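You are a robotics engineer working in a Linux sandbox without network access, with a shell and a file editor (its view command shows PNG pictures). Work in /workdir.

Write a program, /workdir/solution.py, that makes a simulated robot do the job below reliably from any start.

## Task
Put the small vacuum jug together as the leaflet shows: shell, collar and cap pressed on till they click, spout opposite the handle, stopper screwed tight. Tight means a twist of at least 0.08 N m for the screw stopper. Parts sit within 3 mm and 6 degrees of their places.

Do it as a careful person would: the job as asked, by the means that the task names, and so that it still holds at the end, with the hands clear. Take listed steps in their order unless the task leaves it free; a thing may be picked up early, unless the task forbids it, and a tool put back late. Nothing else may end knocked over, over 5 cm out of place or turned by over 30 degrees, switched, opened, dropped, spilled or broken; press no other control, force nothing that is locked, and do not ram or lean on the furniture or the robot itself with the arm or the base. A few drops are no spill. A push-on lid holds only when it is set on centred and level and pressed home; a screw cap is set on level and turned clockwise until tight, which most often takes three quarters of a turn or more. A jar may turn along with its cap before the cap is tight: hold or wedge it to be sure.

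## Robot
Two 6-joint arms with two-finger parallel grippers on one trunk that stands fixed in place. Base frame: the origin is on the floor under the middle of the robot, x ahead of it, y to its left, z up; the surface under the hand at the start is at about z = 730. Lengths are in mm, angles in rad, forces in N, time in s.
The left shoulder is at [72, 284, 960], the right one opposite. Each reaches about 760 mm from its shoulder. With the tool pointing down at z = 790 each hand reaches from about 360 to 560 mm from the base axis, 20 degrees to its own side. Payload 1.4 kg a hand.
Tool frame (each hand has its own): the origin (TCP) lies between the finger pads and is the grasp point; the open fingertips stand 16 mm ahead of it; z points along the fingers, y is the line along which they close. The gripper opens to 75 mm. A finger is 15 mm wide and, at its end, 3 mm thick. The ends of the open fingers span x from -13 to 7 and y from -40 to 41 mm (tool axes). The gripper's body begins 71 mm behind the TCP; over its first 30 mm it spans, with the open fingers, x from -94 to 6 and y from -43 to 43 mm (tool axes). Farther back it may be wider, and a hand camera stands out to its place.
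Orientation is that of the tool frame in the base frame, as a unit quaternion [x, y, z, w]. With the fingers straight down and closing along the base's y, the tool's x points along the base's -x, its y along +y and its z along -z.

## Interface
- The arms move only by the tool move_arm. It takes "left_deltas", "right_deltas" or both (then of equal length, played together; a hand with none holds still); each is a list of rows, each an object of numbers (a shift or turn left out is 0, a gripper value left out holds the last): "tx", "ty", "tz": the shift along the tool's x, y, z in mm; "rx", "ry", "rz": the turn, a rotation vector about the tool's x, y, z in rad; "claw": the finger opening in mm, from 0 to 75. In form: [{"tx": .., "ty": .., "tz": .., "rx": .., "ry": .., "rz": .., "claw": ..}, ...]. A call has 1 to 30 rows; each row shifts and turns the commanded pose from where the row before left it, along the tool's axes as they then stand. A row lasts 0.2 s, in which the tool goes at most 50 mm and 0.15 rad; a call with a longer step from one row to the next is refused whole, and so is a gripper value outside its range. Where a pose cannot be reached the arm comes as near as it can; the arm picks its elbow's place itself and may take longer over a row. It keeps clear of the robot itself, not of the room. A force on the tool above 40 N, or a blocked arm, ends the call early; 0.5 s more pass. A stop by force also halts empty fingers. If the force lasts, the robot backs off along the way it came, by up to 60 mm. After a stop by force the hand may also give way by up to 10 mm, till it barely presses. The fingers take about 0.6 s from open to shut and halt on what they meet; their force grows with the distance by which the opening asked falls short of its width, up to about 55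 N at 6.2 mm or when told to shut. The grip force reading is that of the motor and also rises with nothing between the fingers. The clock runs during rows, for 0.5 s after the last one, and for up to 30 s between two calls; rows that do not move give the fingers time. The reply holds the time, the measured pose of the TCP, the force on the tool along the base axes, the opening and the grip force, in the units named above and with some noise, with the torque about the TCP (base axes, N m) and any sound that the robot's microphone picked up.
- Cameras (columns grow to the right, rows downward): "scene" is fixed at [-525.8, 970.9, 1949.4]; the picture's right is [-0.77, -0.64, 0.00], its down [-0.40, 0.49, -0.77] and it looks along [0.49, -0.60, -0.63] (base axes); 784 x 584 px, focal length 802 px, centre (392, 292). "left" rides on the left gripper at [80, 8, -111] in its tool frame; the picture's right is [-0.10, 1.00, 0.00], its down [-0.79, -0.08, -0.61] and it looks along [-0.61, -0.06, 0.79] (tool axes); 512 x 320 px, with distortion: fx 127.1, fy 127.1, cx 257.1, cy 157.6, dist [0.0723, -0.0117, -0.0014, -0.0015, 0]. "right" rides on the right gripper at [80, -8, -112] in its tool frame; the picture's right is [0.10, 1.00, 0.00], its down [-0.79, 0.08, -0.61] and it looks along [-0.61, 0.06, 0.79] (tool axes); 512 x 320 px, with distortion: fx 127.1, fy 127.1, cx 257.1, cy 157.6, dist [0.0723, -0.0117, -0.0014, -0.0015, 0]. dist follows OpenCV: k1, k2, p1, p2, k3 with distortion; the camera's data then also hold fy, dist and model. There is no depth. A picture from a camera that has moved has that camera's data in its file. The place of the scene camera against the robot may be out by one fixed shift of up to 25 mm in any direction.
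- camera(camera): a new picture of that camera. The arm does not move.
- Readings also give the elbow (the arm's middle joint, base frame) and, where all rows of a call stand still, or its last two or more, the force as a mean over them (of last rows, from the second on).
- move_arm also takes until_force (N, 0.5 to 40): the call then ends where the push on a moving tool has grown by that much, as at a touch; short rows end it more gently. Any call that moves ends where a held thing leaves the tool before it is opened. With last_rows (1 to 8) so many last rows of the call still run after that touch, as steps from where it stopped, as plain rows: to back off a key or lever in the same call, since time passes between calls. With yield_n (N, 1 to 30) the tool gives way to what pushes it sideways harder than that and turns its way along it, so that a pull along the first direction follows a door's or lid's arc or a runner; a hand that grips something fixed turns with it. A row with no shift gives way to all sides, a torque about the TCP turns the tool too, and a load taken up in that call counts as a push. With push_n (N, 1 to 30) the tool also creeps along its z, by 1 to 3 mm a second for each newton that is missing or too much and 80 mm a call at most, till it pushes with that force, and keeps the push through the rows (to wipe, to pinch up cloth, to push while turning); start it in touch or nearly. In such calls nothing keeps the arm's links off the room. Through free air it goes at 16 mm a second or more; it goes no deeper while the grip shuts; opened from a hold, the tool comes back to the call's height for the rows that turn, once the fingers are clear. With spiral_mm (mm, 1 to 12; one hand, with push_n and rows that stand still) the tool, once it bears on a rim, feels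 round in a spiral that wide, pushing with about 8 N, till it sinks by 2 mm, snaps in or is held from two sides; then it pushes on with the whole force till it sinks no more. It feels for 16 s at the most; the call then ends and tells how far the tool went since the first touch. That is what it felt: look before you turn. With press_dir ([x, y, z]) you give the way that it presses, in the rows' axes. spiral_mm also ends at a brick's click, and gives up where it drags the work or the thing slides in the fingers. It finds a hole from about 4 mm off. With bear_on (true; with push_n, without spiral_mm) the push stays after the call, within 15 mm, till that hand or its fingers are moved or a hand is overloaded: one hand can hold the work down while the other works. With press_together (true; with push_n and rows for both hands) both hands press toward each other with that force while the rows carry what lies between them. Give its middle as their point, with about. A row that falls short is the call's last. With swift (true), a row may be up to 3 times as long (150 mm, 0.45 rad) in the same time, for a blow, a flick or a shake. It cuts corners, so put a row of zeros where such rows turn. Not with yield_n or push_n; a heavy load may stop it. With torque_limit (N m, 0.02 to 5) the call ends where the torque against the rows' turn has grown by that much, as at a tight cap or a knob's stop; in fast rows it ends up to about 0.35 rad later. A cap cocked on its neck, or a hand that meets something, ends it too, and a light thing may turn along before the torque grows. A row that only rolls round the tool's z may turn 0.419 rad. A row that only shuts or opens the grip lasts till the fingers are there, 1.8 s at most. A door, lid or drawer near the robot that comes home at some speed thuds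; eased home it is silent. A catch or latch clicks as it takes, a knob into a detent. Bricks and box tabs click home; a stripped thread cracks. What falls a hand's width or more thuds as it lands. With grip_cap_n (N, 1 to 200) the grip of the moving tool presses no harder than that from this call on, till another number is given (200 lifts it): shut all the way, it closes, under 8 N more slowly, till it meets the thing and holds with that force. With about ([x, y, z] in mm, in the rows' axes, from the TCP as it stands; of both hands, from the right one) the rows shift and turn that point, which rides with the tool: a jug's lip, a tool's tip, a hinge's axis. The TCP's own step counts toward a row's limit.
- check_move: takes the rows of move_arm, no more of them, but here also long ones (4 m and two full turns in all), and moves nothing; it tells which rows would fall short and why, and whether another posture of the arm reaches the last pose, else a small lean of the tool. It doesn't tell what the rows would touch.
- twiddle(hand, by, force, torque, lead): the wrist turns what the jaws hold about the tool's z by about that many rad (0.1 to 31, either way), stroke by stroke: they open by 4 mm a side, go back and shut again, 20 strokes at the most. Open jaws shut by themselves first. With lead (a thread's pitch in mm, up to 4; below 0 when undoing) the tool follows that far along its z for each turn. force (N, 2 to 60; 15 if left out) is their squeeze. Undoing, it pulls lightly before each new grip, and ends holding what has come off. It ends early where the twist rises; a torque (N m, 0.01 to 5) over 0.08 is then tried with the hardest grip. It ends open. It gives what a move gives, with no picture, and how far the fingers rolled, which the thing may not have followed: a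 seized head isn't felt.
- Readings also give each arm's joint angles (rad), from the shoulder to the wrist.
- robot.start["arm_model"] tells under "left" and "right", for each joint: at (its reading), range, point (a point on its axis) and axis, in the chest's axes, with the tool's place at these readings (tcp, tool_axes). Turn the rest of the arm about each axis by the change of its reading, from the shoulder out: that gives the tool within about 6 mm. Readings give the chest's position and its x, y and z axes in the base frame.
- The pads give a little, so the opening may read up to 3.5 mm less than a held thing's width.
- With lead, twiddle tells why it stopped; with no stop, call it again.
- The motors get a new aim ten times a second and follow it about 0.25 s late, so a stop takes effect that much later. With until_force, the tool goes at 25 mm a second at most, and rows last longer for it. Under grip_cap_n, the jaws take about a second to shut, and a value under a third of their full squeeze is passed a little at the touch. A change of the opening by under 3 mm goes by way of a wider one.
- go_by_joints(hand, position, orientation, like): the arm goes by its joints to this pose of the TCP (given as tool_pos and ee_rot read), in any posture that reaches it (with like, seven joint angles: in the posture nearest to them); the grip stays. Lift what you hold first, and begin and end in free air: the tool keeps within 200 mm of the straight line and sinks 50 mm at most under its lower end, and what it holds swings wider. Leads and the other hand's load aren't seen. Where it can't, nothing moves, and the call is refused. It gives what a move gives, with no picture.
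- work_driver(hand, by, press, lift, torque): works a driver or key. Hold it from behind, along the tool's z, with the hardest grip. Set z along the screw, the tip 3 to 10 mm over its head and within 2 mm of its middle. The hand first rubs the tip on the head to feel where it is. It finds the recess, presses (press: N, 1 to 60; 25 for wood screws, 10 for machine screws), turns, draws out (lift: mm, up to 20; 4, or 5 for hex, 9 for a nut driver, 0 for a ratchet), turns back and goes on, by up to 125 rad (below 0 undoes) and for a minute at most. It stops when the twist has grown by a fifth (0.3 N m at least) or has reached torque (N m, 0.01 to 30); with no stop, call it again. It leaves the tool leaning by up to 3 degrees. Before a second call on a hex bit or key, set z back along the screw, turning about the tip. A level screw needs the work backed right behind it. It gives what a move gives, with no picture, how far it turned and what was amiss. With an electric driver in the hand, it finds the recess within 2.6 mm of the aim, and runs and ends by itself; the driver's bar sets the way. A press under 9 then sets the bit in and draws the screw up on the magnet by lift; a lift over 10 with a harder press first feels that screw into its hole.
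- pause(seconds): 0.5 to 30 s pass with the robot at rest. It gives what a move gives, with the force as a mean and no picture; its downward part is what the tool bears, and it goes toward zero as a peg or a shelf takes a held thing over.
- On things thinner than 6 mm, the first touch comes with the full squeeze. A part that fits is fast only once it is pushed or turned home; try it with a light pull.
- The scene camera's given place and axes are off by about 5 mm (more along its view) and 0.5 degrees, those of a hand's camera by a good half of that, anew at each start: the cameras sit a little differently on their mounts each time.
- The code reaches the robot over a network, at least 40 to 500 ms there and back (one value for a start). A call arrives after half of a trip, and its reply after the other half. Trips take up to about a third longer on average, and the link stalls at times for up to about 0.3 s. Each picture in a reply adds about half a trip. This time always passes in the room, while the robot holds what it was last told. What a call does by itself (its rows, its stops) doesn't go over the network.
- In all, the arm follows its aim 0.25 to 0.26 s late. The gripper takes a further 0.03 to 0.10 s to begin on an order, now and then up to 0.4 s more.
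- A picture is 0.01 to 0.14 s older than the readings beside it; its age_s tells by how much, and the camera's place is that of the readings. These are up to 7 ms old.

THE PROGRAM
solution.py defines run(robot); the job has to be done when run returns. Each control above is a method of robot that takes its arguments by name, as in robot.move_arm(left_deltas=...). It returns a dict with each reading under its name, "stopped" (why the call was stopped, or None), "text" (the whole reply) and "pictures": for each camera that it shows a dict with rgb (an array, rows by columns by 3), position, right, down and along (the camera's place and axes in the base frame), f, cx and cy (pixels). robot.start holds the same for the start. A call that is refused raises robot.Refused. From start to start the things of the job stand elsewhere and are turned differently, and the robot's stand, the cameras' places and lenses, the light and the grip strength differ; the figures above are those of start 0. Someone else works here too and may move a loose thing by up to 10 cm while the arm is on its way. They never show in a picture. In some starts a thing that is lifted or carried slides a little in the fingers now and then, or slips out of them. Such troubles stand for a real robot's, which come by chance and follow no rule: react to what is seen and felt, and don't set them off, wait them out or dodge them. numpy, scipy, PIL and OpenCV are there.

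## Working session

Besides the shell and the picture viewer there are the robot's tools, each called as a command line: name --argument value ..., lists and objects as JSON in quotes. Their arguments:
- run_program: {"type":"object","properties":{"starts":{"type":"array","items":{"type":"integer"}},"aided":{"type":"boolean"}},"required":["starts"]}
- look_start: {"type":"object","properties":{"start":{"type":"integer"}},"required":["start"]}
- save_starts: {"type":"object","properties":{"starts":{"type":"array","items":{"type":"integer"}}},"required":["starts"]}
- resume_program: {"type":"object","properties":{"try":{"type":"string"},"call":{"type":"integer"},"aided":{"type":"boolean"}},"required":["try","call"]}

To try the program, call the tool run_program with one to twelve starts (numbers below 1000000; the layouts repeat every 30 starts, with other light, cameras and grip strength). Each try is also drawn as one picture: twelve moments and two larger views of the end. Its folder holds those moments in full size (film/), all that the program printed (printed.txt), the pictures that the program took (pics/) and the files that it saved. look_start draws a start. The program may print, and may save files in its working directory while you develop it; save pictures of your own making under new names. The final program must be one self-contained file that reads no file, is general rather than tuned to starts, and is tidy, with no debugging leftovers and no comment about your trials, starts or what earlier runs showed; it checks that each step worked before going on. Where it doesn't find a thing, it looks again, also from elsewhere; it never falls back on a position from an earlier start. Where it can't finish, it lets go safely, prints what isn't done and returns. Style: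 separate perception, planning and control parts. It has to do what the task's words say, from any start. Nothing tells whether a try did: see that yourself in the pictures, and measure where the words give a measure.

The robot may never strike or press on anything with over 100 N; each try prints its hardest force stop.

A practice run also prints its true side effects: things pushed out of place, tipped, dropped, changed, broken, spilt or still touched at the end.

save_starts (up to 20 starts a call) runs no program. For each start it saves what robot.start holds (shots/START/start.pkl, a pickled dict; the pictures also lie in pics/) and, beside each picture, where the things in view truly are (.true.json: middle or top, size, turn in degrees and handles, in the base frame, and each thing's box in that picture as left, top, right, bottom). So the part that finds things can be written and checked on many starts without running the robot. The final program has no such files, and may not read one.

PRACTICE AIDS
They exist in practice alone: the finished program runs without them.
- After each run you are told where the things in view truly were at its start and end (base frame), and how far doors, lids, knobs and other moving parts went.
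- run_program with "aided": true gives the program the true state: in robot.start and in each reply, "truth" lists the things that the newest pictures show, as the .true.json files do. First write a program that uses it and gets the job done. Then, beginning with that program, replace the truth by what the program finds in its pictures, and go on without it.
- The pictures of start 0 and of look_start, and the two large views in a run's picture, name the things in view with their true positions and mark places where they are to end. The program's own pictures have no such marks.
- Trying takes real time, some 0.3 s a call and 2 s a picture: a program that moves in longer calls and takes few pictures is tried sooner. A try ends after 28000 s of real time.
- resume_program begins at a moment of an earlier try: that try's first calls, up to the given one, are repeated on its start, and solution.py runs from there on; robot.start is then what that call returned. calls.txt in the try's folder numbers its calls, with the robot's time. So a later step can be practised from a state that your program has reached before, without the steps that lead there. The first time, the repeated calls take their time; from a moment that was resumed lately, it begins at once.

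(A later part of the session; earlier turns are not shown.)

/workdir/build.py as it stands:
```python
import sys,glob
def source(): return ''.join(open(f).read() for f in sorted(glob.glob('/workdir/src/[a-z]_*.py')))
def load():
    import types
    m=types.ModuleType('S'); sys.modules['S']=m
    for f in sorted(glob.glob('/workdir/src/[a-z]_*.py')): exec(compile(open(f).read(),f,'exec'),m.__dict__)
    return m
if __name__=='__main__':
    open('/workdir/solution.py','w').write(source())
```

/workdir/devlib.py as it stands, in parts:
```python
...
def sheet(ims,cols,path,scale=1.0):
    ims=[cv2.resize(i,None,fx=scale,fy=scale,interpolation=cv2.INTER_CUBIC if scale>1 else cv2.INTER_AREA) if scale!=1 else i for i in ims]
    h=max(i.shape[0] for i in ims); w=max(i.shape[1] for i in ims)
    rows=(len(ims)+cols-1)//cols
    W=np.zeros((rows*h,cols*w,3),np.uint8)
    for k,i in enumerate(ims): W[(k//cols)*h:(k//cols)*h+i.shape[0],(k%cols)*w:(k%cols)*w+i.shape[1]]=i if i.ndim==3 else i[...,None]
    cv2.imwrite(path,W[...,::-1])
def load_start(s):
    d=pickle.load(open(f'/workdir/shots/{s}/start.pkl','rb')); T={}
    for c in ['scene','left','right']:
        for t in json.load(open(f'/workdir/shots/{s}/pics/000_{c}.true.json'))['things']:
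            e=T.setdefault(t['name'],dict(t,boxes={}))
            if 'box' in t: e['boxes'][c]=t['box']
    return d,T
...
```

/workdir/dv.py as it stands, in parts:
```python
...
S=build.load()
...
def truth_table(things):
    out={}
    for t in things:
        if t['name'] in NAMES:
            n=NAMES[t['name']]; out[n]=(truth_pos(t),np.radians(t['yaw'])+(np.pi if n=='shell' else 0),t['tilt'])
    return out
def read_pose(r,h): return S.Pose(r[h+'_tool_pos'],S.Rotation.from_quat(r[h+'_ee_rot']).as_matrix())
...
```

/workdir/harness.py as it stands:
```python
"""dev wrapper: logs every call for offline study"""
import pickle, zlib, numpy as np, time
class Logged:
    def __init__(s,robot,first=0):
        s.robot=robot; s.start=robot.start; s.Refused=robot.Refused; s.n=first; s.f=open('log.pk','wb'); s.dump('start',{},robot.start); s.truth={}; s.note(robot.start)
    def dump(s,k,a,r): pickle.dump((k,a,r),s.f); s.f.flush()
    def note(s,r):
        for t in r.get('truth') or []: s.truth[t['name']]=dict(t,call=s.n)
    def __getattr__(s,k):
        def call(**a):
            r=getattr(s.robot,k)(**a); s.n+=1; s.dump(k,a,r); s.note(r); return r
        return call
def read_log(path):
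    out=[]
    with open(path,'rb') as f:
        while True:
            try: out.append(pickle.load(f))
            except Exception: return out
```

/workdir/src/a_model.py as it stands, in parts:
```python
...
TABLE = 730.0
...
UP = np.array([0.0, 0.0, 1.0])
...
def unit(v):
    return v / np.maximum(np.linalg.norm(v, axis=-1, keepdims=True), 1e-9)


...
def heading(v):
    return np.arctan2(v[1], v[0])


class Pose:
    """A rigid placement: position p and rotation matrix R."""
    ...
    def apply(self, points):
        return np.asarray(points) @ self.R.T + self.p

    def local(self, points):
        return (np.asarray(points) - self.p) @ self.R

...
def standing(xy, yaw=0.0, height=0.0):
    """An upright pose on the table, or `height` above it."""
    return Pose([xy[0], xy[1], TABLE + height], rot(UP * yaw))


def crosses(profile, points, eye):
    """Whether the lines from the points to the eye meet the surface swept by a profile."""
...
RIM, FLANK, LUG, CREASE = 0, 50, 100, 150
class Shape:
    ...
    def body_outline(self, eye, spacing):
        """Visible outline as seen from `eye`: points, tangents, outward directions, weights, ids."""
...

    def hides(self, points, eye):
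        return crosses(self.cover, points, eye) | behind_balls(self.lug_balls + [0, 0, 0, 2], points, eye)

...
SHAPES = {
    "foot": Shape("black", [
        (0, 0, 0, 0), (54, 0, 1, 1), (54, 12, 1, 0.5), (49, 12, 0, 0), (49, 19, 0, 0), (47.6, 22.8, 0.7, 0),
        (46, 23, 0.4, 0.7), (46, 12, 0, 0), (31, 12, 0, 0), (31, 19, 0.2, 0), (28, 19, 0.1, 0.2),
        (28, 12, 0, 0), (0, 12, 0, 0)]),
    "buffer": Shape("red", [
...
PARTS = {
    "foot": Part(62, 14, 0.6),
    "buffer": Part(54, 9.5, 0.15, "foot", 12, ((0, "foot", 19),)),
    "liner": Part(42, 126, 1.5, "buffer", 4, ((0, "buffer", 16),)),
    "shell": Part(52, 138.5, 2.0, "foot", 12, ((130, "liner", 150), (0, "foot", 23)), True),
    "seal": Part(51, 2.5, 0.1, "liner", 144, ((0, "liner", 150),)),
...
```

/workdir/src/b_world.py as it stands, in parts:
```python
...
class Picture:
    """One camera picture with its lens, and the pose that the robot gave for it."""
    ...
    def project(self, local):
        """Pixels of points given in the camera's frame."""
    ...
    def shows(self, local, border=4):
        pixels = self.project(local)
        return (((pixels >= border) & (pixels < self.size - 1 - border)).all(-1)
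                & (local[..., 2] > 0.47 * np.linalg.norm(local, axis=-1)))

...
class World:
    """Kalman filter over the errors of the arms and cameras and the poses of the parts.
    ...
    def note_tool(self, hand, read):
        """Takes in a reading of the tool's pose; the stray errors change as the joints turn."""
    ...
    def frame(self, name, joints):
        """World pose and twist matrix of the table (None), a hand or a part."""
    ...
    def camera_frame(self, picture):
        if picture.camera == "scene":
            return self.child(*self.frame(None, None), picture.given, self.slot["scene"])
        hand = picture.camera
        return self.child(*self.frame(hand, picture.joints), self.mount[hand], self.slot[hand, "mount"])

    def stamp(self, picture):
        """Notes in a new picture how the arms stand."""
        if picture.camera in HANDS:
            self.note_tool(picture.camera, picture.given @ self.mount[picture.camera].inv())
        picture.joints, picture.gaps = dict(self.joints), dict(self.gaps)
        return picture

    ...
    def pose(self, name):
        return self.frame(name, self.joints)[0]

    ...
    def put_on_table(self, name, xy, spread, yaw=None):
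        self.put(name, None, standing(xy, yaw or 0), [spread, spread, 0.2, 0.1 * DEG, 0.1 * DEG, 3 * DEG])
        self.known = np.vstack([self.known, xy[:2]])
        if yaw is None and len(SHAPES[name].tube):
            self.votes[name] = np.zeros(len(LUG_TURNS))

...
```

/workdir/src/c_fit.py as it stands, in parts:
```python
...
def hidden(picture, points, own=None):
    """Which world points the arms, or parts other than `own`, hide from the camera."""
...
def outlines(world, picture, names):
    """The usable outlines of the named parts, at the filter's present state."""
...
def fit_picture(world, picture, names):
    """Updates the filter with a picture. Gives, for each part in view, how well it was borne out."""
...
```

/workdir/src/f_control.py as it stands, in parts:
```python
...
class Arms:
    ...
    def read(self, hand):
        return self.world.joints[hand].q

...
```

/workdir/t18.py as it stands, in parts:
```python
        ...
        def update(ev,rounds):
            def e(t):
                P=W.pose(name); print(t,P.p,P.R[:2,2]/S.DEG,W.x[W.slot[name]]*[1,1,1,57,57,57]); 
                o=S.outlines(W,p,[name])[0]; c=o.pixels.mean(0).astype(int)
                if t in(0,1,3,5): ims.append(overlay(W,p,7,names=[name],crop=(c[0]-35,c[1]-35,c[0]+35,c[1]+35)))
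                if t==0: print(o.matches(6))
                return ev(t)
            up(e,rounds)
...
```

View /workdir/v/a.png

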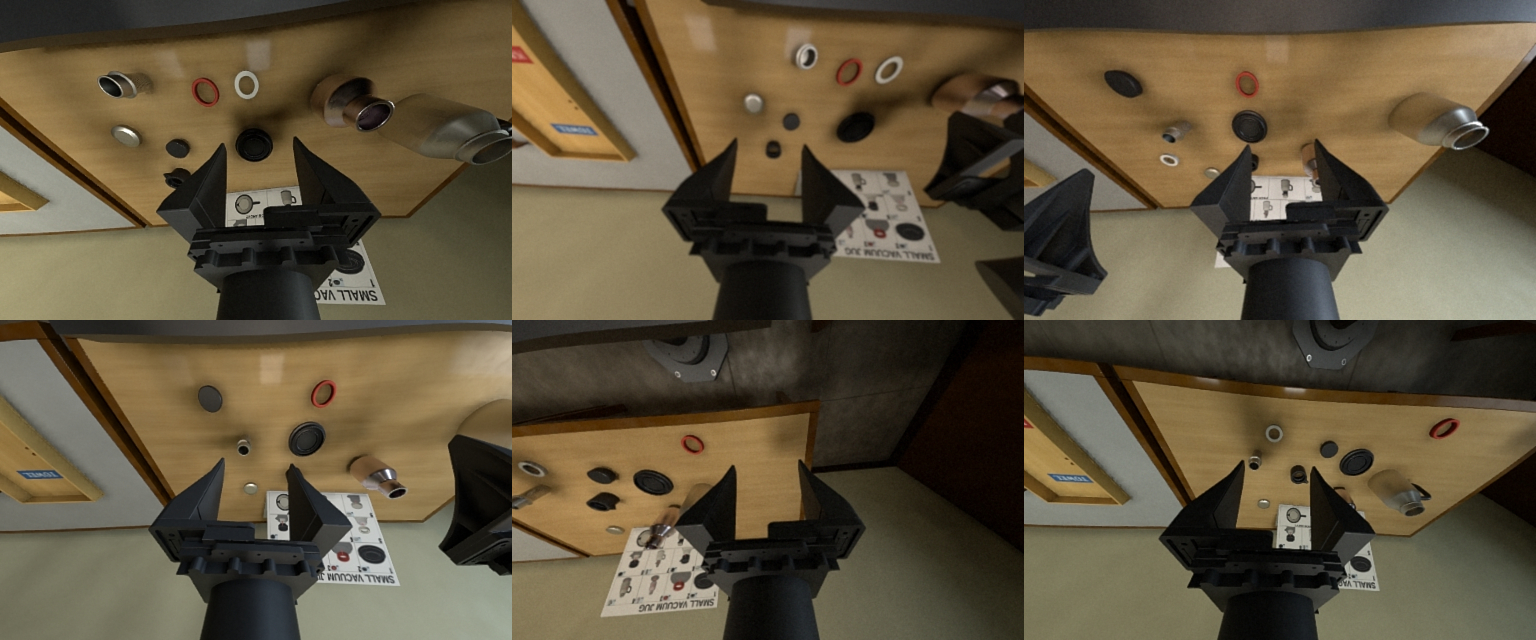

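run_program --starts '[66,73,74,76,77,78,79,80,81,82,83,84]' --aided true

```text
start 66: the program ran to its end; ended at 43 s after 17 calls; force stops 0; side effects: none; picture: runs/039_start66/film.png
truly, at the start (base frame, mm): jug foot middle [609.0, -18.0, 741.0], turned 102.0 degrees; buffer ring middle [635.0, 248.0, 738.0], turned -25.0 degrees; silvered liner middle [516.0, 263.0, 805.0], turned 19.0 degrees; sealing ring middle [367.0, -83.0, 735.0], turned 72.0 degrees; tea infuser middle [460.0, -336.0, 770.0], turned -90.0 degrees; steel shell middle [482.0, 413.0, 804.0], turned 175.0 degrees; pouring collar middle [387.0, 181.0, 750.0], turned -158.0 degrees; screw stopper middle [740.0, -96.0, 743.0], turned 158.0 degrees; steel cap middle [460.0, -245.0, 737.0], turned -5.0 degrees
truly, at the end (base frame, mm): jug foot middle [609.0, -18.0, 741.0], turned 102.0 degrees; buffer ring middle [635.0, 248.0, 738.0], turned -25.0 degrees; silvered liner middle [516.0, 263.0, 805.0], turned 19.0 degrees; sealing ring middle [367.0, -83.0, 735.0], turned 72.0 degrees; tea infuser middle [460.0, -336.0, 770.0], turned -90.0 degrees; steel shell middle [482.0, 413.0, 804.0], turned 175.0 degrees; pouring collar middle [387.0, 181.0, 750.0], turned -158.0 degrees; screw stopper middle [740.0, -96.0, 743.0], turned 158.0 degrees; steel cap middle [460.0, -245.0, 737.0], turned -5.0 degrees

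start 73: the program ran to its end; ended at 47 s after 17 calls; force stops 0; side effects: none; picture: runs/039_start73/film.png
truly, at the start (base frame, mm): jug foot middle [449.0, 148.0, 741.0], turned -117.0 degrees; buffer ring middle [288.0, 234.0, 738.0], turned 65.0 degrees; silvered liner middle [594.0, 307.0, 805.0], turned -160.0 degrees; sealing ring middle [608.0, -232.0, 735.0], turned -179.0 degrees; tea infuser middle [317.0, 128.0, 770.0], turned 3.0 degrees; steel shell middle [425.0, 341.0, 804.0], turned 73.0 degrees; pouring collar middle [436.0, -63.0, 750.0], turned -134.0 degrees; screw stopper middle [488.0, -296.0, 743.0], turned -139.0 degrees; steel cap middle [354.0, -284.0, 737.0], turned 85.0 degrees
truly, at the end (base frame, mm): jug foot middle [449.0, 148.0, 741.0], turned -117.0 degrees; buffer ring middle [288.0, 234.0, 738.0], turned 65.0 degrees; silvered liner middle [594.0, 307.0, 805.0], turned -160.0 degrees; sealing ring middle [608.0, -232.0, 735.0], turned -179.0 degrees; tea infuser middle [317.0, 128.0, 770.0], turned 3.0 degrees; steel shell middle [425.0, 341.0, 804.0], turned 73.0 degrees; pouring collar middle [436.0, -63.0, 750.0], turned -134.0 degrees; screw stopper middle [488.0, -296.0, 743.0], turned -139.0 degrees; steel cap middle [354.0, -284.0, 737.0], turned 85.0 degrees

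start 74: the program ran to its end; ended at 46 s after 17 calls; force stops 0; side effects: none; picture: runs/039_start74/film.png
truly, at the start (base frame, mm): jug foot middle [477.0, 4.0, 741.0], turned 86.0 degrees; buffer ring middle [352.0, 194.0, 738.0], turned 19.0 degrees; silvered liner middle [633.0, -7.0, 805.0], turned 74.0 degrees; sealing ring middle [390.0, -290.0, 735.0], turned -56.0 degrees; tea infuser middle [464.0, -344.0, 770.0], turned -179.0 degrees; steel shell middle [550.0, 169.0, 804.0], turned -83.0 degrees; pouring collar middle [536.0, -187.0, 750.0], turned 61.0 degrees; screw stopper middle [427.0, -111.0, 743.0], turned 74.0 degrees; steel cap middle [728.0, -327.0, 737.0], turned 91.0 degrees
truly, at the end (base frame, mm): jug foot middle [477.0, 4.0, 741.0], turned 86.0 degrees; buffer ring middle [352.0, 194.0, 738.0], turned 19.0 degrees; silvered liner middle [633.0, -7.0, 805.0], turned 74.0 degrees; sealing ring middle [390.0, -290.0, 735.0], turned -56.0 degrees; tea infuser middle [464.0, -344.0, 770.0], turned -179.0 degrees; steel shell middle [550.0, 169.0, 804.0], turned -83.0 degrees; pouring collar middle [536.0, -187.0, 750.0], turned 61.0 degrees; screw stopper middle [427.0, -111.0, 743.0], turned 74.0 degrees; steel cap middle [728.0, -327.0, 737.0], turned 91.0 degrees

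start 76: the program ran to its end; ended at 49 s after 17 calls; force stops 0; side effects: none; picture: runs/039_start76/film.png
truly, at the start (base frame, mm): jug foot middle [357.0, 55.0, 741.0], turned 158.0 degrees; buffer ring middle [234.0, 101.0, 738.0], turned -158.0 degrees; silvered liner middle [565.0, 338.0, 805.0], turned -164.0 degrees; sealing ring middle [354.0, 190.0, 735.0], turned -30.0 degrees; tea infuser middle [508.0, 152.0, 770.0], turned 140.0 degrees; steel shell middle [363.0, 407.0, 804.0], turned 170.0 degrees; pouring collar middle [423.0, -209.0, 750.0], turned -28.0 degrees; screw stopper middle [240.0, 18.0, 743.0], turned 171.0 degrees; steel cap middle [548.0, -73.0, 737.0], turned -5.0 degrees; leaflet middle [718.0, 38.0, 863.0], turned -91.0 degrees
truly, at the end (base frame, mm): jug foot middle [357.0, 55.0, 741.0], turned 158.0 degrees; buffer ring middle [234.0, 101.0, 738.0], turned -158.0 degrees; silvered liner middle [565.0, 338.0, 805.0], turned -164.0 degrees; sealing ring middle [354.0, 190.0, 735.0], turned -30.0 degrees; tea infuser middle [508.0, 152.0, 770.0], turned 140.0 degrees; steel shell middle [363.0, 407.0, 804.0], turned 170.0 degrees; pouring collar middle [423.0, -209.0, 750.0], turned -28.0 degrees; screw stopper middle [240.0, 18.0, 743.0], turned 171.0 degrees; steel cap middle [548.0, -73.0, 737.0], turned -5.0 degrees

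start 77: the program ran to its end; ended at 50 s after 17 calls; force stops 0; side effects: none; picture: runs/039_start77/film.png
truly, at the start (base frame, mm): jug foot middle [378.0, 50.0, 741.0], turned 75.0 degrees; buffer ring middle [313.0, -68.0, 738.0], turned 69.0 degrees; silvered liner middle [557.0, 173.0, 805.0], turned -64.0 degrees; sealing ring middle [500.0, -139.0, 735.0], turned -28.0 degrees; tea infuser middle [464.0, -215.0, 770.0], turned -99.0 degrees; steel shell middle [427.0, 382.0, 804.0], turned 10.0 degrees; pouring collar middle [350.0, -206.0, 750.0], turned 24.0 degrees; screw stopper middle [536.0, 66.0, 743.0], turned -127.0 degrees; steel cap middle [345.0, -339.0, 737.0], turned -126.0 degrees
truly, at the end (base frame, mm): jug foot middle [378.0, 50.0, 741.0], turned 75.0 degrees; buffer ring middle [313.0, -68.0, 738.0], turned 69.0 degrees; silvered liner middle [557.0, 173.0, 805.0], turned -64.0 degrees; sealing ring middle [500.0, -139.0, 735.0], turned -28.0 degrees; tea infuser middle [464.0, -215.0, 770.0], turned -99.0 degrees; steel shell middle [427.0, 382.0, 804.0], turned 10.0 degrees; pouring collar middle [350.0, -206.0, 750.0], turned 24.0 degrees; screw stopper middle [536.0, 66.0, 743.0], turned -127.0 degrees; steel cap middle [345.0, -339.0, 737.0], turned -126.0 degrees

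start 78: the program ran to its end; ended at 47 s after 17 calls; force stops 0; side effects: none; picture: runs/039_start78/film.png
truly, at the start (base frame, mm): jug foot middle [521.0, 191.0, 741.0], turned 145.0 degrees; buffer ring middle [393.0, 152.0, 738.0], turned 111.0 degrees; silvered liner middle [530.0, -3.0, 805.0], turned -108.0 degrees; sealing ring middle [651.0, -61.0, 735.0], turned 128.0 degrees; tea infuser middle [506.0, -260.0, 770.0], turned -38.0 degrees; steel shell middle [463.0, 400.0, 804.0], turned 108.0 degrees; pouring collar middle [332.0, 6.0, 750.0], turned 97.0 degrees; screw stopper middle [610.0, -328.0, 743.0], turned 45.0 degrees; steel cap middle [463.0, -134.0, 737.0], turned 74.0 degrees
truly, at the end (base frame, mm): jug foot middle [521.0, 191.0, 741.0], turned 145.0 degrees; buffer ring middle [393.0, 152.0, 738.0], turned 111.0 degrees; silvered liner middle [530.0, -3.0, 805.0], turned -108.0 degrees; sealing ring middle [651.0, -61.0, 735.0], turned 128.0 degrees; tea infuser middle [506.0, -260.0, 770.0], turned -38.0 degrees; steel shell middle [463.0, 400.0, 804.0], turned 108.0 degrees; pouring collar middle [332.0, 6.0, 750.0], turned 97.0 degrees; screw stopper middle [610.0, -328.0, 743.0], turned 45.0 degrees; steel cap middle [463.0, -134.0, 737.0], turned 74.0 degrees

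start 79: the program ran to its end; ended at 50 s after 17 calls; force stops 0; side effects: none; picture: runs/039_start79/film.png
truly, at the start (base frame, mm): jug foot middle [442.0, 251.0, 741.0], turned 103.0 degrees; buffer ring middle [548.0, 113.0, 738.0], turned 154.0 degrees; silvered liner middle [308.0, 159.0, 805.0], turned -110.0 degrees; sealing ring middle [359.0, -164.0, 735.0], turned -82.0 degrees; tea infuser middle [625.0, -118.0, 770.0], turned 68.0 degrees; steel shell middle [583.0, 470.0, 804.0], turned -22.0 degrees; pouring collar middle [469.0, -5.0, 750.0], turned 172.0 degrees; screw stopper middle [366.0, -2.0, 743.0], turned 82.0 degrees; steel cap middle [463.0, -252.0, 737.0], turned -139.0 degrees; leaflet middle [744.0, 155.0, 863.0], turned -83.0 degrees
truly, at the end (base frame, mm): jug foot middle [442.0, 251.0, 741.0], turned 103.0 degrees; buffer ring middle [548.0, 113.0, 738.0], turned 154.0 degrees; silvered liner middle [308.0, 159.0, 805.0], turned -110.0 degrees; sealing ring middle [359.0, -164.0, 735.0], turned -82.0 degrees; tea infuser middle [625.0, -118.0, 770.0], turned 68.0 degrees; steel shell middle [583.0, 470.0, 804.0], turned -22.0 degrees; pouring collar middle [469.0, -5.0, 750.0], turned 172.0 degrees; screw stopper middle [366.0, -2.0, 743.0], turned 82.0 degrees; steel cap middle [463.0, -252.0, 737.0], turned -139.0 degrees

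start 80: the program ran to its end; ended at 51 s after 17 calls; force stops 0; side effects: none; picture: runs/039_start80/film.png
truly, at the start (base frame, mm): jug foot middle [364.0, 128.0, 741.0], turned 83.0 degrees; buffer ring middle [527.0, 93.0, 738.0], turned -100.0 degrees; silvered liner middle [339.0, 269.0, 805.0], turned 52.0 degrees; sealing ring middle [338.0, -173.0, 735.0], turned 110.0 degrees; tea infuser middle [480.0, -92.0, 770.0], turned -28.0 degrees; steel shell middle [429.0, 451.0, 804.0], turned -28.0 degrees; pouring collar middle [567.0, -38.0, 750.0], turned -75.0 degrees; screw stopper middle [400.0, -5.0, 743.0], turned -83.0 degrees; steel cap middle [581.0, -204.0, 737.0], turned 7.0 degrees; leaflet middle [771.0, 191.0, 863.0], turned -91.0 degrees
truly, at the end (base frame, mm): jug foot middle [364.0, 128.0, 741.0], turned 83.0 degrees; buffer ring middle [527.0, 93.0, 738.0], turned -100.0 degrees; silvered liner middle [339.0, 269.0, 805.0], turned 52.0 degrees; sealing ring middle [338.0, -173.0, 735.0], turned 110.0 degrees; tea infuser middle [480.0, -92.0, 770.0], turned -28.0 degrees; steel shell middle [429.0, 451.0, 804.0], turned -28.0 degrees; pouring collar middle [567.0, -38.0, 750.0], turned -75.0 degrees; screw stopper middle [400.0, -5.0, 743.0], turned -83.0 degrees; steel cap middle [581.0, -204.0, 737.0], turned 7.0 degrees

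start 81: the program ran to its end; ended at 49 s after 17 calls; force stops 0; side effects: none; picture: runs/039_start81/film.png
truly, at the start (base frame, mm): jug foot middle [353.0, 71.0, 741.0], turned 51.0 degrees; buffer ring middle [357.0, 328.0, 738.0], turned -50.0 degrees; silvered liner middle [370.0, 210.0, 805.0], turned 83.0 degrees; sealing ring middle [219.0, 338.0, 735.0], turned 154.0 degrees; tea infuser middle [484.0, 219.0, 770.0], turned -125.0 degrees; steel shell middle [481.0, 558.0, 804.0], turned -135.0 degrees; pouring collar middle [502.0, 39.0, 750.0], turned -20.0 degrees; screw stopper middle [331.0, -61.0, 743.0], turned 6.0 degrees; steel cap middle [396.0, -274.0, 737.0], turned 175.0 degrees; leaflet middle [678.0, 119.0, 863.0], turned -86.0 degrees
truly, at the end (base frame, mm): jug foot middle [353.0, 71.0, 741.0], turned 51.0 degrees; buffer ring middle [357.0, 328.0, 738.0], turned -50.0 degrees; silvered liner middle [370.0, 210.0, 805.0], turned 83.0 degrees; sealing ring middle [219.0, 338.0, 735.0], turned 154.0 degrees; tea infuser middle [484.0, 219.0, 770.0], turned -125.0 degrees; steel shell middle [481.0, 558.0, 804.0], turned -135.0 degrees; pouring collar middle [502.0, 39.0, 750.0], turned -20.0 degrees; screw stopper middle [331.0, -61.0, 743.0], turned 6.0 degrees; steel cap middle [396.0, -274.0, 737.0], turned 175.0 degrees

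start 82: the program ran to its end; ended at 44 s after 17 calls; force stops 0; side effects: none; picture: runs/039_start82/film.png
truly, at the start (base frame, mm): jug foot middle [656.0, -193.0, 741.0], turned 100.0 degrees; buffer ring middle [638.0, -24.0, 738.0], turned -18.0 degrees; silvered liner middle [528.0, 64.0, 805.0], turned 133.0 degrees; sealing ring middle [425.0, -1.0, 735.0], turned 103.0 degrees; tea infuser middle [530.0, -363.0, 770.0], turned 51.0 degrees; steel shell middle [481.0, 395.0, 804.0], turned 178.0 degrees; pouring collar middle [521.0, -73.0, 750.0], turned -50.0 degrees; screw stopper middle [391.0, -200.0, 743.0], turned 52.0 degrees; steel cap middle [422.0, -301.0, 737.0], turned -174.0 degrees
truly, at the end (base frame, mm): jug foot middle [656.0, -193.0, 741.0], turned 100.0 degrees; buffer ring middle [638.0, -24.0, 738.0], turned -18.0 degrees; silvered liner middle [528.0, 64.0, 805.0], turned 133.0 degrees; sealing ring middle [425.0, -1.0, 735.0], turned 103.0 degrees; tea infuser middle [530.0, -363.0, 770.0], turned 51.0 degrees; steel shell middle [481.0, 395.0, 804.0], turned 178.0 degrees; pouring collar middle [521.0, -73.0, 750.0], turned -50.0 degrees; screw stopper middle [391.0, -200.0, 743.0], turned 52.0 degrees; steel cap middle [422.0, -301.0, 737.0], turned -174.0 degrees

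start 83: the program ran to its end; ended at 50 s after 17 calls; force stops 0; side effects: none; picture: runs/039_start83/film.png
truly, at the start (base frame, mm): jug foot middle [350.0, -53.0, 741.0], turned -58.0 degrees; buffer ring middle [380.0, 239.0, 738.0], turned 98.0 degrees; silvered liner middle [586.0, -140.0, 805.0], turned 172.0 degrees; sealing ring middle [376.0, -219.0, 735.0], turned -94.0 degrees; tea infuser middle [272.0, -280.0, 770.0], turned 95.0 degrees; steel shell middle [586.0, 124.0, 804.0], turned -26.0 degrees; pouring collar middle [622.0, -18.0, 750.0], turned 158.0 degrees; screw stopper middle [488.0, -67.0, 743.0], turned -92.0 degrees; steel cap middle [419.0, -333.0, 737.0], turned 114.0 degrees
truly, at the end (base frame, mm): jug foot middle [350.0, -53.0, 741.0], turned -58.0 degrees; buffer ring middle [380.0, 239.0, 738.0], turned 98.0 degrees; silvered liner middle [586.0, -140.0, 805.0], turned 172.0 degrees; sealing ring middle [376.0, -219.0, 735.0], turned -94.0 degrees; tea infuser middle [272.0, -280.0, 770.0], turned 95.0 degrees; steel shell middle [586.0, 124.0, 804.0], turned -26.0 degrees; pouring collar middle [622.0, -18.0, 750.0], turned 158.0 degrees; screw stopper middle [488.0, -67.0, 743.0], turned -92.0 degrees; steel cap middle [419.0, -333.0, 737.0], turned 114.0 degrees

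start 84: the program ran to its end; ended at 49 s after 17 calls; force stops 0; side effects: none; picture: runs/039_start84/film.png
truly, at the start (base frame, mm): jug foot middle [331.0, 263.0, 741.0], turned -96.0 degrees; buffer ring middle [498.0, 195.0, 738.0], turned 45.0 degrees; silvered liner middle [521.0, 76.0, 805.0], turned -150.0 degrees; sealing ring middle [295.0, 32.0, 735.0], turned 53.0 degrees; tea infuser middle [407.0, 164.0, 770.0], turned 8.0 degrees; steel shell middle [445.0, 467.0, 804.0], turned 85.0 degrees; pouring collar middle [565.0, -106.0, 750.0], turned -3.0 degrees; screw stopper middle [397.0, 0.0, 743.0], turned 110.0 degrees; steel cap middle [303.0, -197.0, 737.0], turned 58.0 degrees; leaflet middle [729.0, 123.0, 863.0], turned -92.0 degrees
truly, at the end (base frame, mm): jug foot middle [331.0, 263.0, 741.0], turned -96.0 degrees; buffer ring middle [498.0, 195.0, 738.0], turned 45.0 degrees; silvered liner middle [521.0, 76.0, 805.0], turned -150.0 degrees; sealing ring middle [295.0, 32.0, 735.0], turned 53.0 degrees; tea infuser middle [407.0, 164.0, 770.0], turned 8.0 degrees; steel shell middle [445.0, 467.0, 804.0], turned 85.0 degrees; pouring collar middle [565.0, -106.0, 750.0], turned -3.0 degrees; screw stopper middle [397.0, 0.0, 743.0], turned 110.0 degrees; steel cap middle [303.0, -197.0, 737.0], turned 58.0 degrees
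```

```bash
cd /workdir; grep -h "#ok" runs/039_*/out.txt | awk '{print $3}' | sort | uniq -c; cat > sv.py <<'E'
"""survey data: list of (World at that time, Picture) and truth"""
from dv import *
from harness import read_log
import glob
def survey(run):
    L=read_log(f'/workdir/runs/{run}/log.pk'); W=S.World(L[0][2]); T={}
    for k,a,r in L: T.update(truth_table(r.get('truth') or []))
    def pics():
        for i,(k,a,r) in enumerate(L):
            if 'left_tool_pos' in r and i:
                for h in S.HANDS: W.note_tool(h,read_pose(r,h)); W.gaps[h]=r[h+'_finger_gap']
            for c,d in (r.get('pictures') or {}).items(): yield i,W.stamp(S.Picture(c,d))
    return W,T,pics
RUNS=sorted(p.split('/')[-1] for p in glob.glob('/workdir/runs/039_*'))
E
python - <<'E'
from sv import *
ims=[]
for run in ('039_start66','039_start81'):
    W,T,pics=survey(run); ims+=[p.rgb for i,p in pics() if i and p.camera!='scene']
sheet(ims,3,'v/a.png')
E
```

```text
     72 True
```

View /workdir/v/a.png

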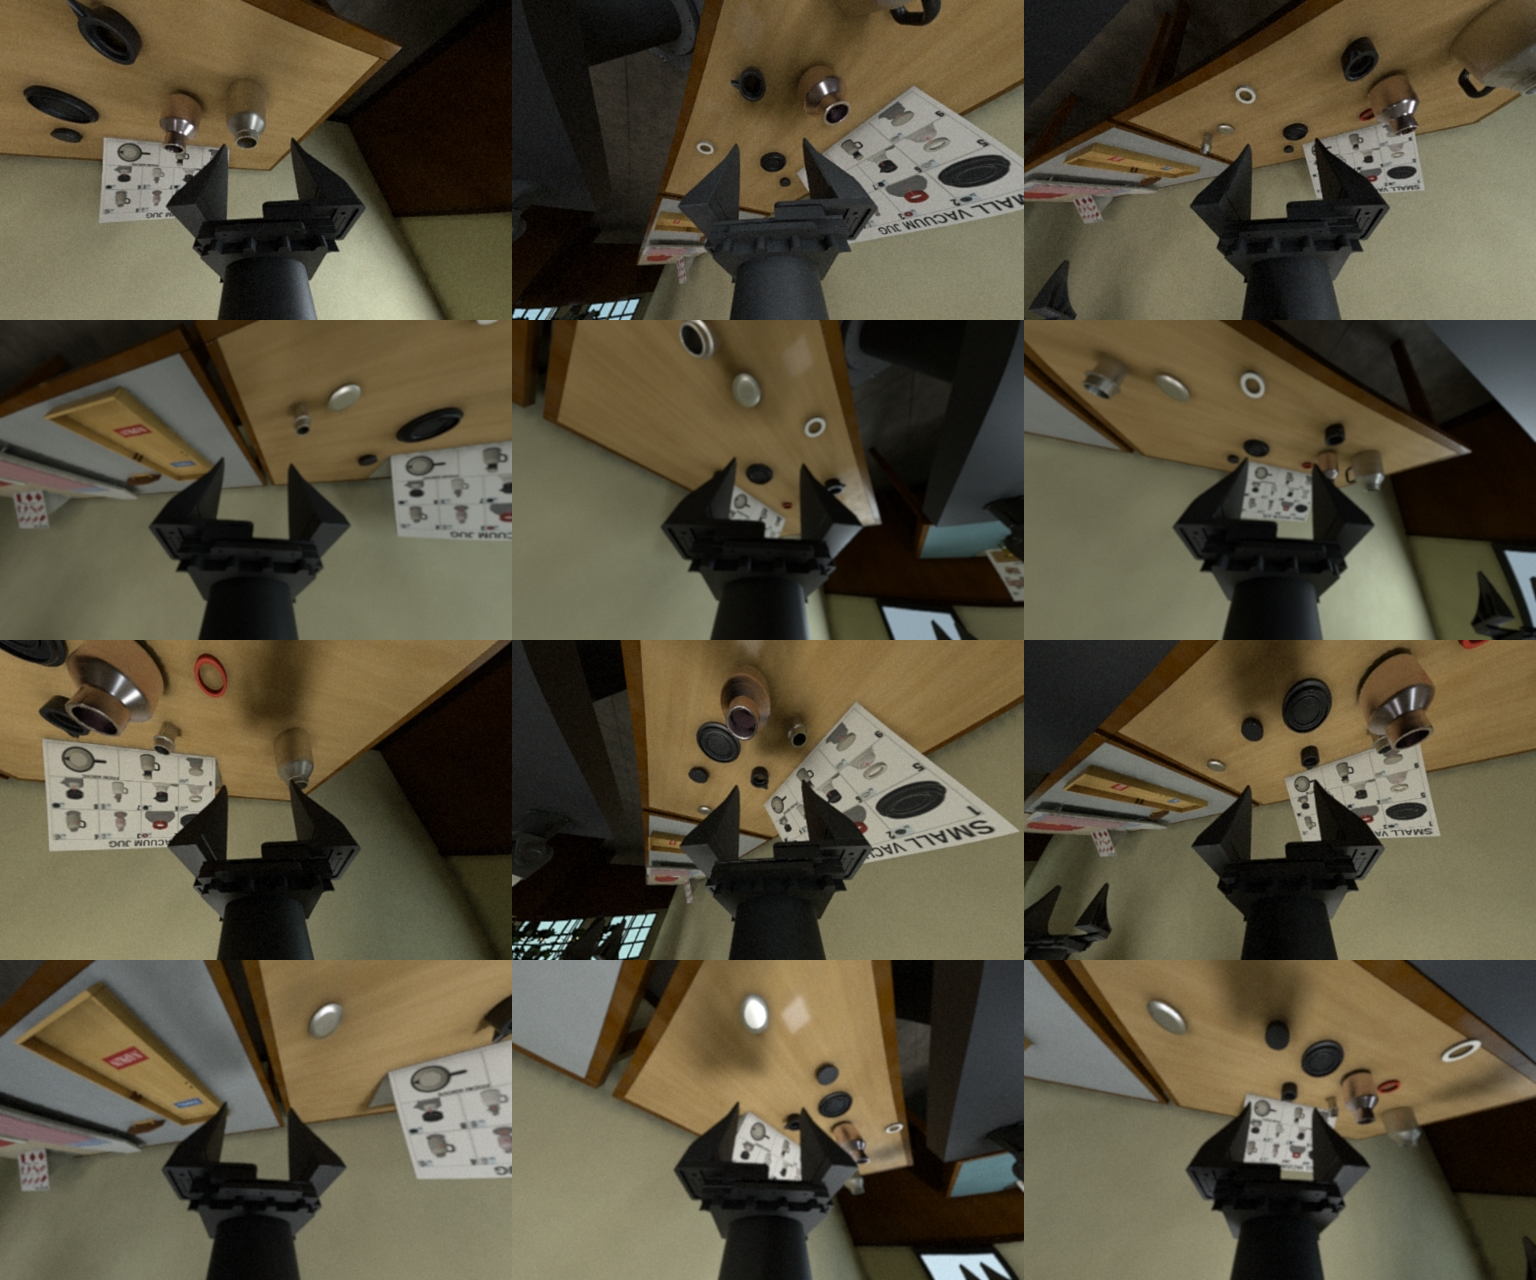

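```bash
cd /workdir; cat > mkset.py <<'E'
"""labelled pictures with cameras calibrated from the truth -> set.pk"""
from sv import *
out=[]
def add(tag,W,T,pics):
    for n,(p,y,t) in T.items(): W.put_on_table(n,p[:2],1,y if n in('shell','collar') else None)
    for i,pic in pics:
        given=W.camera_frame(pic)[0]
        v=S.fit_picture(W,pic,list(W.parent)); S.outlines(W,pic,[])
        out.append(dict(tag=tag,i=i,camera=pic.camera,data=pic.data,cam=(pic.frame[0].p,pic.frame[0].R),arms=pic.arms,verdict=v,poses={n:(P.p,P.R) for n,P in pic.poses.items()}))
init=S.Picture.__init__
def keep(s,c,d): init(s,c,d); s.data={k:v for k,v in d.items()}
S.Picture.__init__=keep
for run in RUNS:
    W,T,pics=survey(run); add(run[-2:],W,T,pics())
for s in range(30):
    d,T=load_start(s); W=S.World(d); add(str(s),W,truth_table(T.values()),((0,W.stamp(S.Picture(c,d['pictures'][c]))) for c in('scene','left','right')))
pickle.dump(out,open('set.pk','wb'))
import collections
for n in S.PARTS:
    for kind in('scene','hand'):
        v=np.array([e['verdict'][n] for e in out if n in e['verdict'] and (e['camera']=='scene')==(kind=='scene')]); v=v[v[:,1]>.7]
        print(n,kind,len(v),np.percentile(v[:,0],[2,10,50]))
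E
time OMP_NUM_THREADS=1 python mkset.py; ls -la set.pk
```

```text
foot scene 43 [0.6  0.74 0.85]
foot hand 119 [0.73 0.75 0.83]
buffer scene 42 [0.6  0.85 0.93]
buffer hand 106 [0.64 0.73 0.83]
liner scene 44 [0.72 0.75 0.81]
liner hand 95 [0.42 0.65 0.77]
shell scene 37 [0.64 0.68 0.83]
shell hand 77 [0.55 0.68 0.77]
seal scene 43 [0.73 0.83 0.87]
seal hand 120 [0.75 0.81 0.87]
collar scene 39 [0.79 0.86 0.91]
collar hand 113 [0.68 0.74 0.83]
infuser scene 44 [0.56 0.73 0.82]
infuser hand 109 [0.56 0.68 0.83]
stopper scene 43 [0.69 0.77 0.94]
stopper hand 122 [0.68 0.77 0.9 ]
cap scene 42 [0.67 0.76 0.88]
cap hand 119 [0.46 0.6  0.82]
-rw-r--r-- 1 agent agent 152484195 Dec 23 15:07 set.pk
real	2m12.727s
user	2m9.383s
sys	0m3.126s
```

```bash
cd /workdir; cat > ds.py <<'E'
from dv import *
from S import *
def dataset(sel=lambda e:True):
    for e in pickle.load(open('/workdir/set.pk','rb')):
        if sel(e):
            p=Picture(e['camera'],e['data']); p.frame=(Pose(*e['cam']),np.zeros((6,1))); p.arms=e['arms']; p.poses={n:Pose(*v) for n,v in e['poses'].items()}; p.tag=e['tag']; p.i=e['i']; p.verdict=e['verdict']
            yield p
E
cat > t21.py <<'E'
from ds import *
rows={n:[] for n in PARTS}; rng=np.random.default_rng(0)
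for p in dataset(lambda e:e['camera']=='scene' or e['i']>0):
    for n in p.poses:
        if p.verdict.get(n,(0,0))[1]>.7:
            c=p.project(p.frame[0].local(p.poses[n].apply(UP*SHAPES[n].height/2))); sc=p.focal[0]/np.linalg.norm(p.frame[0].p-p.poses[n].p)
            h=max(int(SHAPES[n].bound*sc*1.35),10); im=cv2.getRectSubPix(p.rgb,(2*h,2*h),tuple(map(float,c)))
            rows[n].append((p.camera=='scene',cv2.resize(im,(80,80),interpolation=cv2.INTER_CUBIC)))
ims=[]
for n in PARTS:
    for sc in(True,False):
        L=[i for s,i in rows[n] if s==sc]; ims+=[L[k] for k in rng.choice(len(L),9,replace=False)]
sheet(ims,18,'v/a.png')
E
rm v/a.png; OMP_NUM_THREADS=1 python t21.py
```

```text
(no output)
```

View /workdir/v/a.png

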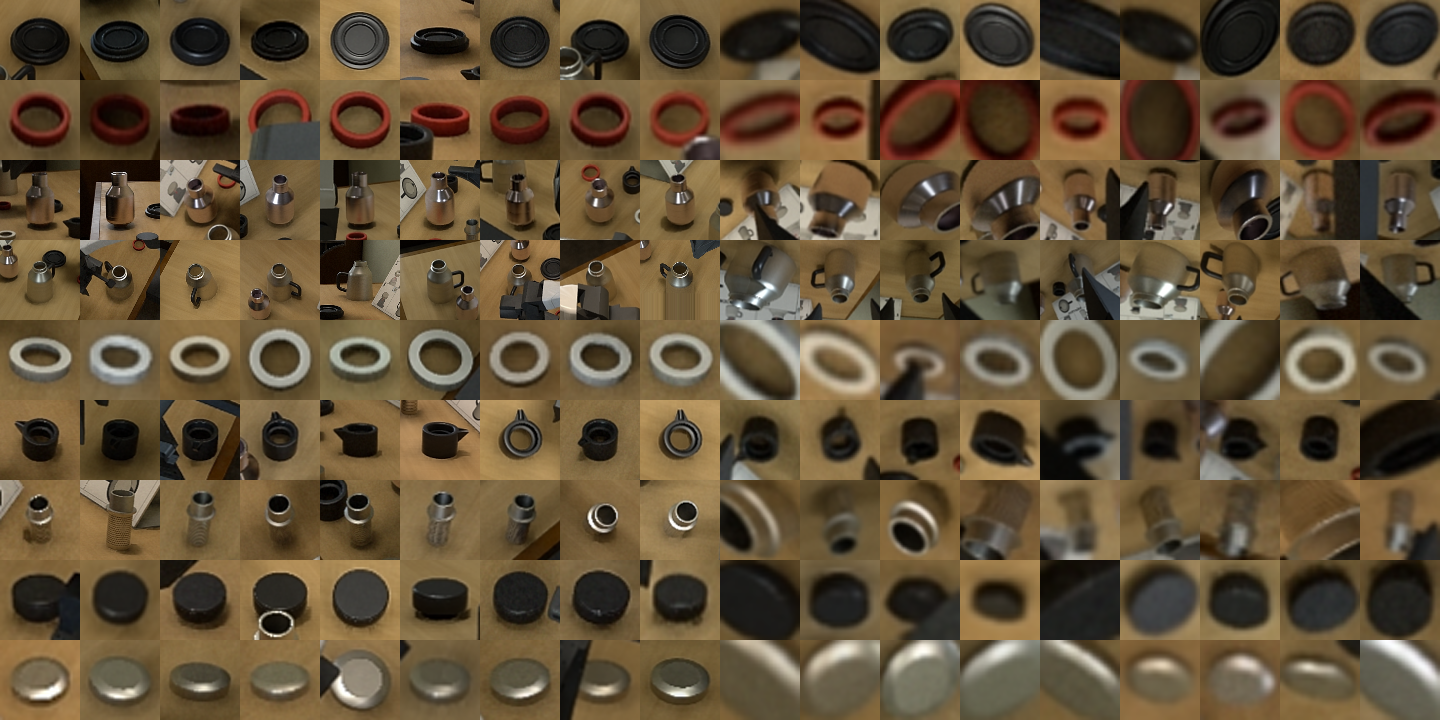

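```bash
cd /workdir; python - <<'E'
p='src/a_model.py'; s=open(p).read()
s=s.replace('''    def hides(self, points, eye):''','''    def skin(self, eye):
        """Points over the visible surface, with their normals and the areas that they show to the eye."""
        found = []
        for corner, step, normal in zip(self.profile, self.steps, self.normals):
            rings = 1 + int(np.linalg.norm(step) / 16)
            for r, z in corner + step * ((np.arange(rings) + 0.5) / rings)[:, None]:
                a = heading(eye) + np.linspace(0, 2 * np.pi, 4 + 2 * int(r / 4), endpoint=False)
                radial = np.stack([np.cos(a), np.sin(a), 0 * a], 1)
                found.append((r * radial + z * UP, normal[0] * radial + normal[1] * UP,
                              np.full(len(a), r / len(a) * np.linalg.norm(step) / rings)))
        points, normals, areas = (np.concatenate(f) for f in zip(*found))
        areas = areas * (normals * unit(eye - points)).sum(1)
        seen = areas > 0
        seen[seen] = ~crosses(self.profile, (points + 0.3 * normals)[seen], eye)
        return points[seen], normals[seen], areas[seen]

    def hides(self, points, eye):''')
open(p,'w').write(s)
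E
cat > src/d_find.py <<'E'


REGION = np.array([[130, -680], [830, 680]])


def table_points(picture, height, step):
    """The points within the region, so high above the table, that every `step`th pixel shows."""
    pixels = np.mgrid[4:picture.size[0] - 4:step, 4:picture.size[1] - 4:step].reshape(2, -1).T
    lens = np.array([[picture.focal[0], 0, picture.centre[0]], [0, picture.focal[1], picture.centre[1]], [0, 0, 1]])
    rays = cv2.undistortPoints(pixels[:, None].astype(float), lens, picture.dist)[:, 0]
    camera = picture.frame[0]
    rays = np.column_stack([rays, np.ones(len(rays))]) @ camera.R.T
    points = camera.p + rays * (TABLE + height - camera.p[2]) / np.minimum(rays[:, 2:], -1e-6)
    inside = ((points[:, :2] > REGION[0]) & (points[:, :2] < REGION[1])).all(1)
    return points[inside], pixels[inside]


def colour_maps(picture):
    """How much (0 to 1) each pixel looks like the table's wood, and like each colour of part."""
    points, pixels = table_points(picture, 0, 6)
    pixels = pixels[(np.abs(points[:, :2] - [400, 0]) < [220, 450]).all(1)]
    sample = picture.smooth[pixels[:, 1], pixels[:, 0]] if len(pixels) > 20 else picture.smooth.reshape(-1, 3)
    warmth = sample[:, 0] - sample[:, 2]
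    wood = np.median(sample[warmth >= np.median(warmth)], 0)
    r, g, b = np.moveaxis(np.log((picture.smooth + 8) / (wood + 8)), 2, 0)
    pale, red, dark = np.clip([(b - r - 0.08) / 0.25, (r - g - 0.15) / 0.25, (-r - 0.2) / 0.5], 0, 1).astype(np.float32)
    pale *= 1 - red
    return {"wood": 1 - np.maximum(pale, red), "red": red, "black": pale * (0.4 + 0.6 * dark),
            "white": pale * (1 - dark), "metal": pale}


class Template:
    """What a part at a pose would show in a picture: its edges, its colour, and wood round its bottom."""

    def __init__(self, picture, name, pose, screened=True):
        self.picture, self.pose, camera, shape = picture, pose, picture.frame[0], SHAPES[name]
        eye = pose.local(camera.p)
        pixel = np.linalg.norm(eye - UP * shape.height / 2) / picture.focal[0]
        edge, tangents, outward, weights, ids = shape.body_outline(eye, max(shape.bound / (12 if screened else 6), 1.5 * pixel))
        self.size = 2 * shape.bound / pixel
        skin, normals, areas = shape.skin(eye)
        if shape.colour == "metal":
            areas = areas * np.clip(3 * normals @ pose.R[2], 0, 1)
        few = np.searchsorted(np.cumsum(areas), (np.arange(24) + 0.5) / 24 * areas.sum())
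        sight = unit(edge - eye)
        ground = edge + max(4, 2.5 * pixel) * unit(outward - sight * (outward * sight).sum(1)[:, None])
        low = (ids < CREASE) & (pose.apply(edge)[:, 2] < TABLE + 45)
        low[low] = ~crosses(shape.profile, ground[low] + 200 * sight[low], eye)
        along = picture.project(camera.local(pose.apply(edge + tangents))) - picture.project(camera.local(pose.apply(edge)))
        bins = np.round(np.arctan2(along[:, 0], -along[:, 1]) / np.pi * len(picture.edges)).astype(int) % len(picture.edges)
        self.cues = []
        for points, w, layers in ((edge, weights, bins), (skin[few], np.ones(len(few)), shape.colour), (ground[low], np.ones(low.sum()), "wood")):
            points = pose.apply(points)
            seen = picture.shows(camera.local(points)) & ~hidden(picture, points, name) if screened else np.ones(len(points), bool)
            self.cues.append((camera.local(points[seen]), w[seen] / max(w.sum(), 1e-6), layers if isinstance(layers, str) else layers[seen]))

    def features(self, shifts, coarse=False):
        picture, out = self.picture, []
        moved = (shifts @ picture.frame[0].R)[:, None].astype(np.float32)
        for points, w, layers in self.cues:
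            u, v = np.moveaxis(np.clip(np.round(picture.project(points.astype(np.float32) + moved)).astype(int), 0, picture.size - 1), 2, 0)
            values = picture.colours[layers][v, u] if isinstance(layers, str) else (picture.wide if coarse else picture.edges)[layers, v, u]
            out.append(values @ w)
        return np.stack(out, 1), np.array([w.sum() for _, w, _ in self.cues])
E
cat > t22.py <<'E'
"""features of true parts and of scan peaks -> feats.pk"""
from ds import *
import time,sys
def prep(p):
    p.colours=colour_maps(p); p.wide=np.array([cv2.dilate(m,np.ones((2,2))) for m in p.edges])
    p.wide=np.array([cv2.blur(cv2.dilate(m,np.ones((3,3))),(3,3)) for m in p.edges])
def scan(p,n,count=5):
    pts,px=table_points(p,SHAPES[n].height/2,2); way=unit(pts-p.frame[0].p); cell=np.round(way[:,:2]/.22).astype(int)@[1,100]
    sc=np.full(len(pts),-9.)
    for c in np.unique(cell):
        m=cell==c; mid=pts[m].mean(0); t=Template(p,n,standing(mid),False)
        if t.size<12: continue
        f,w=t.features(pts[m]-mid,True); sc[m]=f@[2,1,1]
    out=[]
    for k in range(count):
        b=sc.argmax(); out.append((sc[b],pts[b,:2])); sc[np.linalg.norm(pts-pts[b],axis=1)<35]=-9
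    return out
def judge(p,n,xy,reach=3):
    t=Template(p,n,standing(xy)); cam=p.frame[0]; c=standing(xy).apply(UP*SHAPES[n].height/2)
    J=(p.project(cam.local(c+np.eye(3)[:2]))-p.project(cam.local(c))).T
    g=np.arange(-reach,reach+.01,.6); sh=np.stack(np.meshgrid(g,g),-1).reshape(-1,2)@np.linalg.pinv(J).T
    f,w=t.features(np.c_[sh,0*sh[:,0]]); b=(f@[2,1,1]).argmax(); return xy+sh[b],f[b],w,t.size
if __name__=='__main__':
    R=[]; t0=time.time(); half=int(sys.argv[1])
    for k,p in enumerate(dataset()):
        if k%2!=half: continue
        prep(p); poses=p.poses
        for n in PARTS:
            p.poses={}
            for rank,(s,xy) in enumerate(scan(p,n)):
                xy,f,w,size=judge(p,n,xy); near=min(poses,key=lambda m:np.linalg.norm(poses[m].p[:2]-xy)); d=np.linalg.norm(poses[near].p[:2]-xy)
                R.append(dict(tag=p.tag,i=p.i,cam=p.camera,name=n,rank=rank,coarse=s,xy=xy,f=f,w=w,size=size,near=near,d=d,share=p.verdict.get(n,(0,0))[1]))
    pickle.dump(R,open(f'feats{half}.pk','wb')); print(time.time()-t0)
E
export OMP_NUM_THREADS=1; (python t22.py 0 & python t22.py 1; wait)
```

```text
371.08913826942444
380.49542355537415
```

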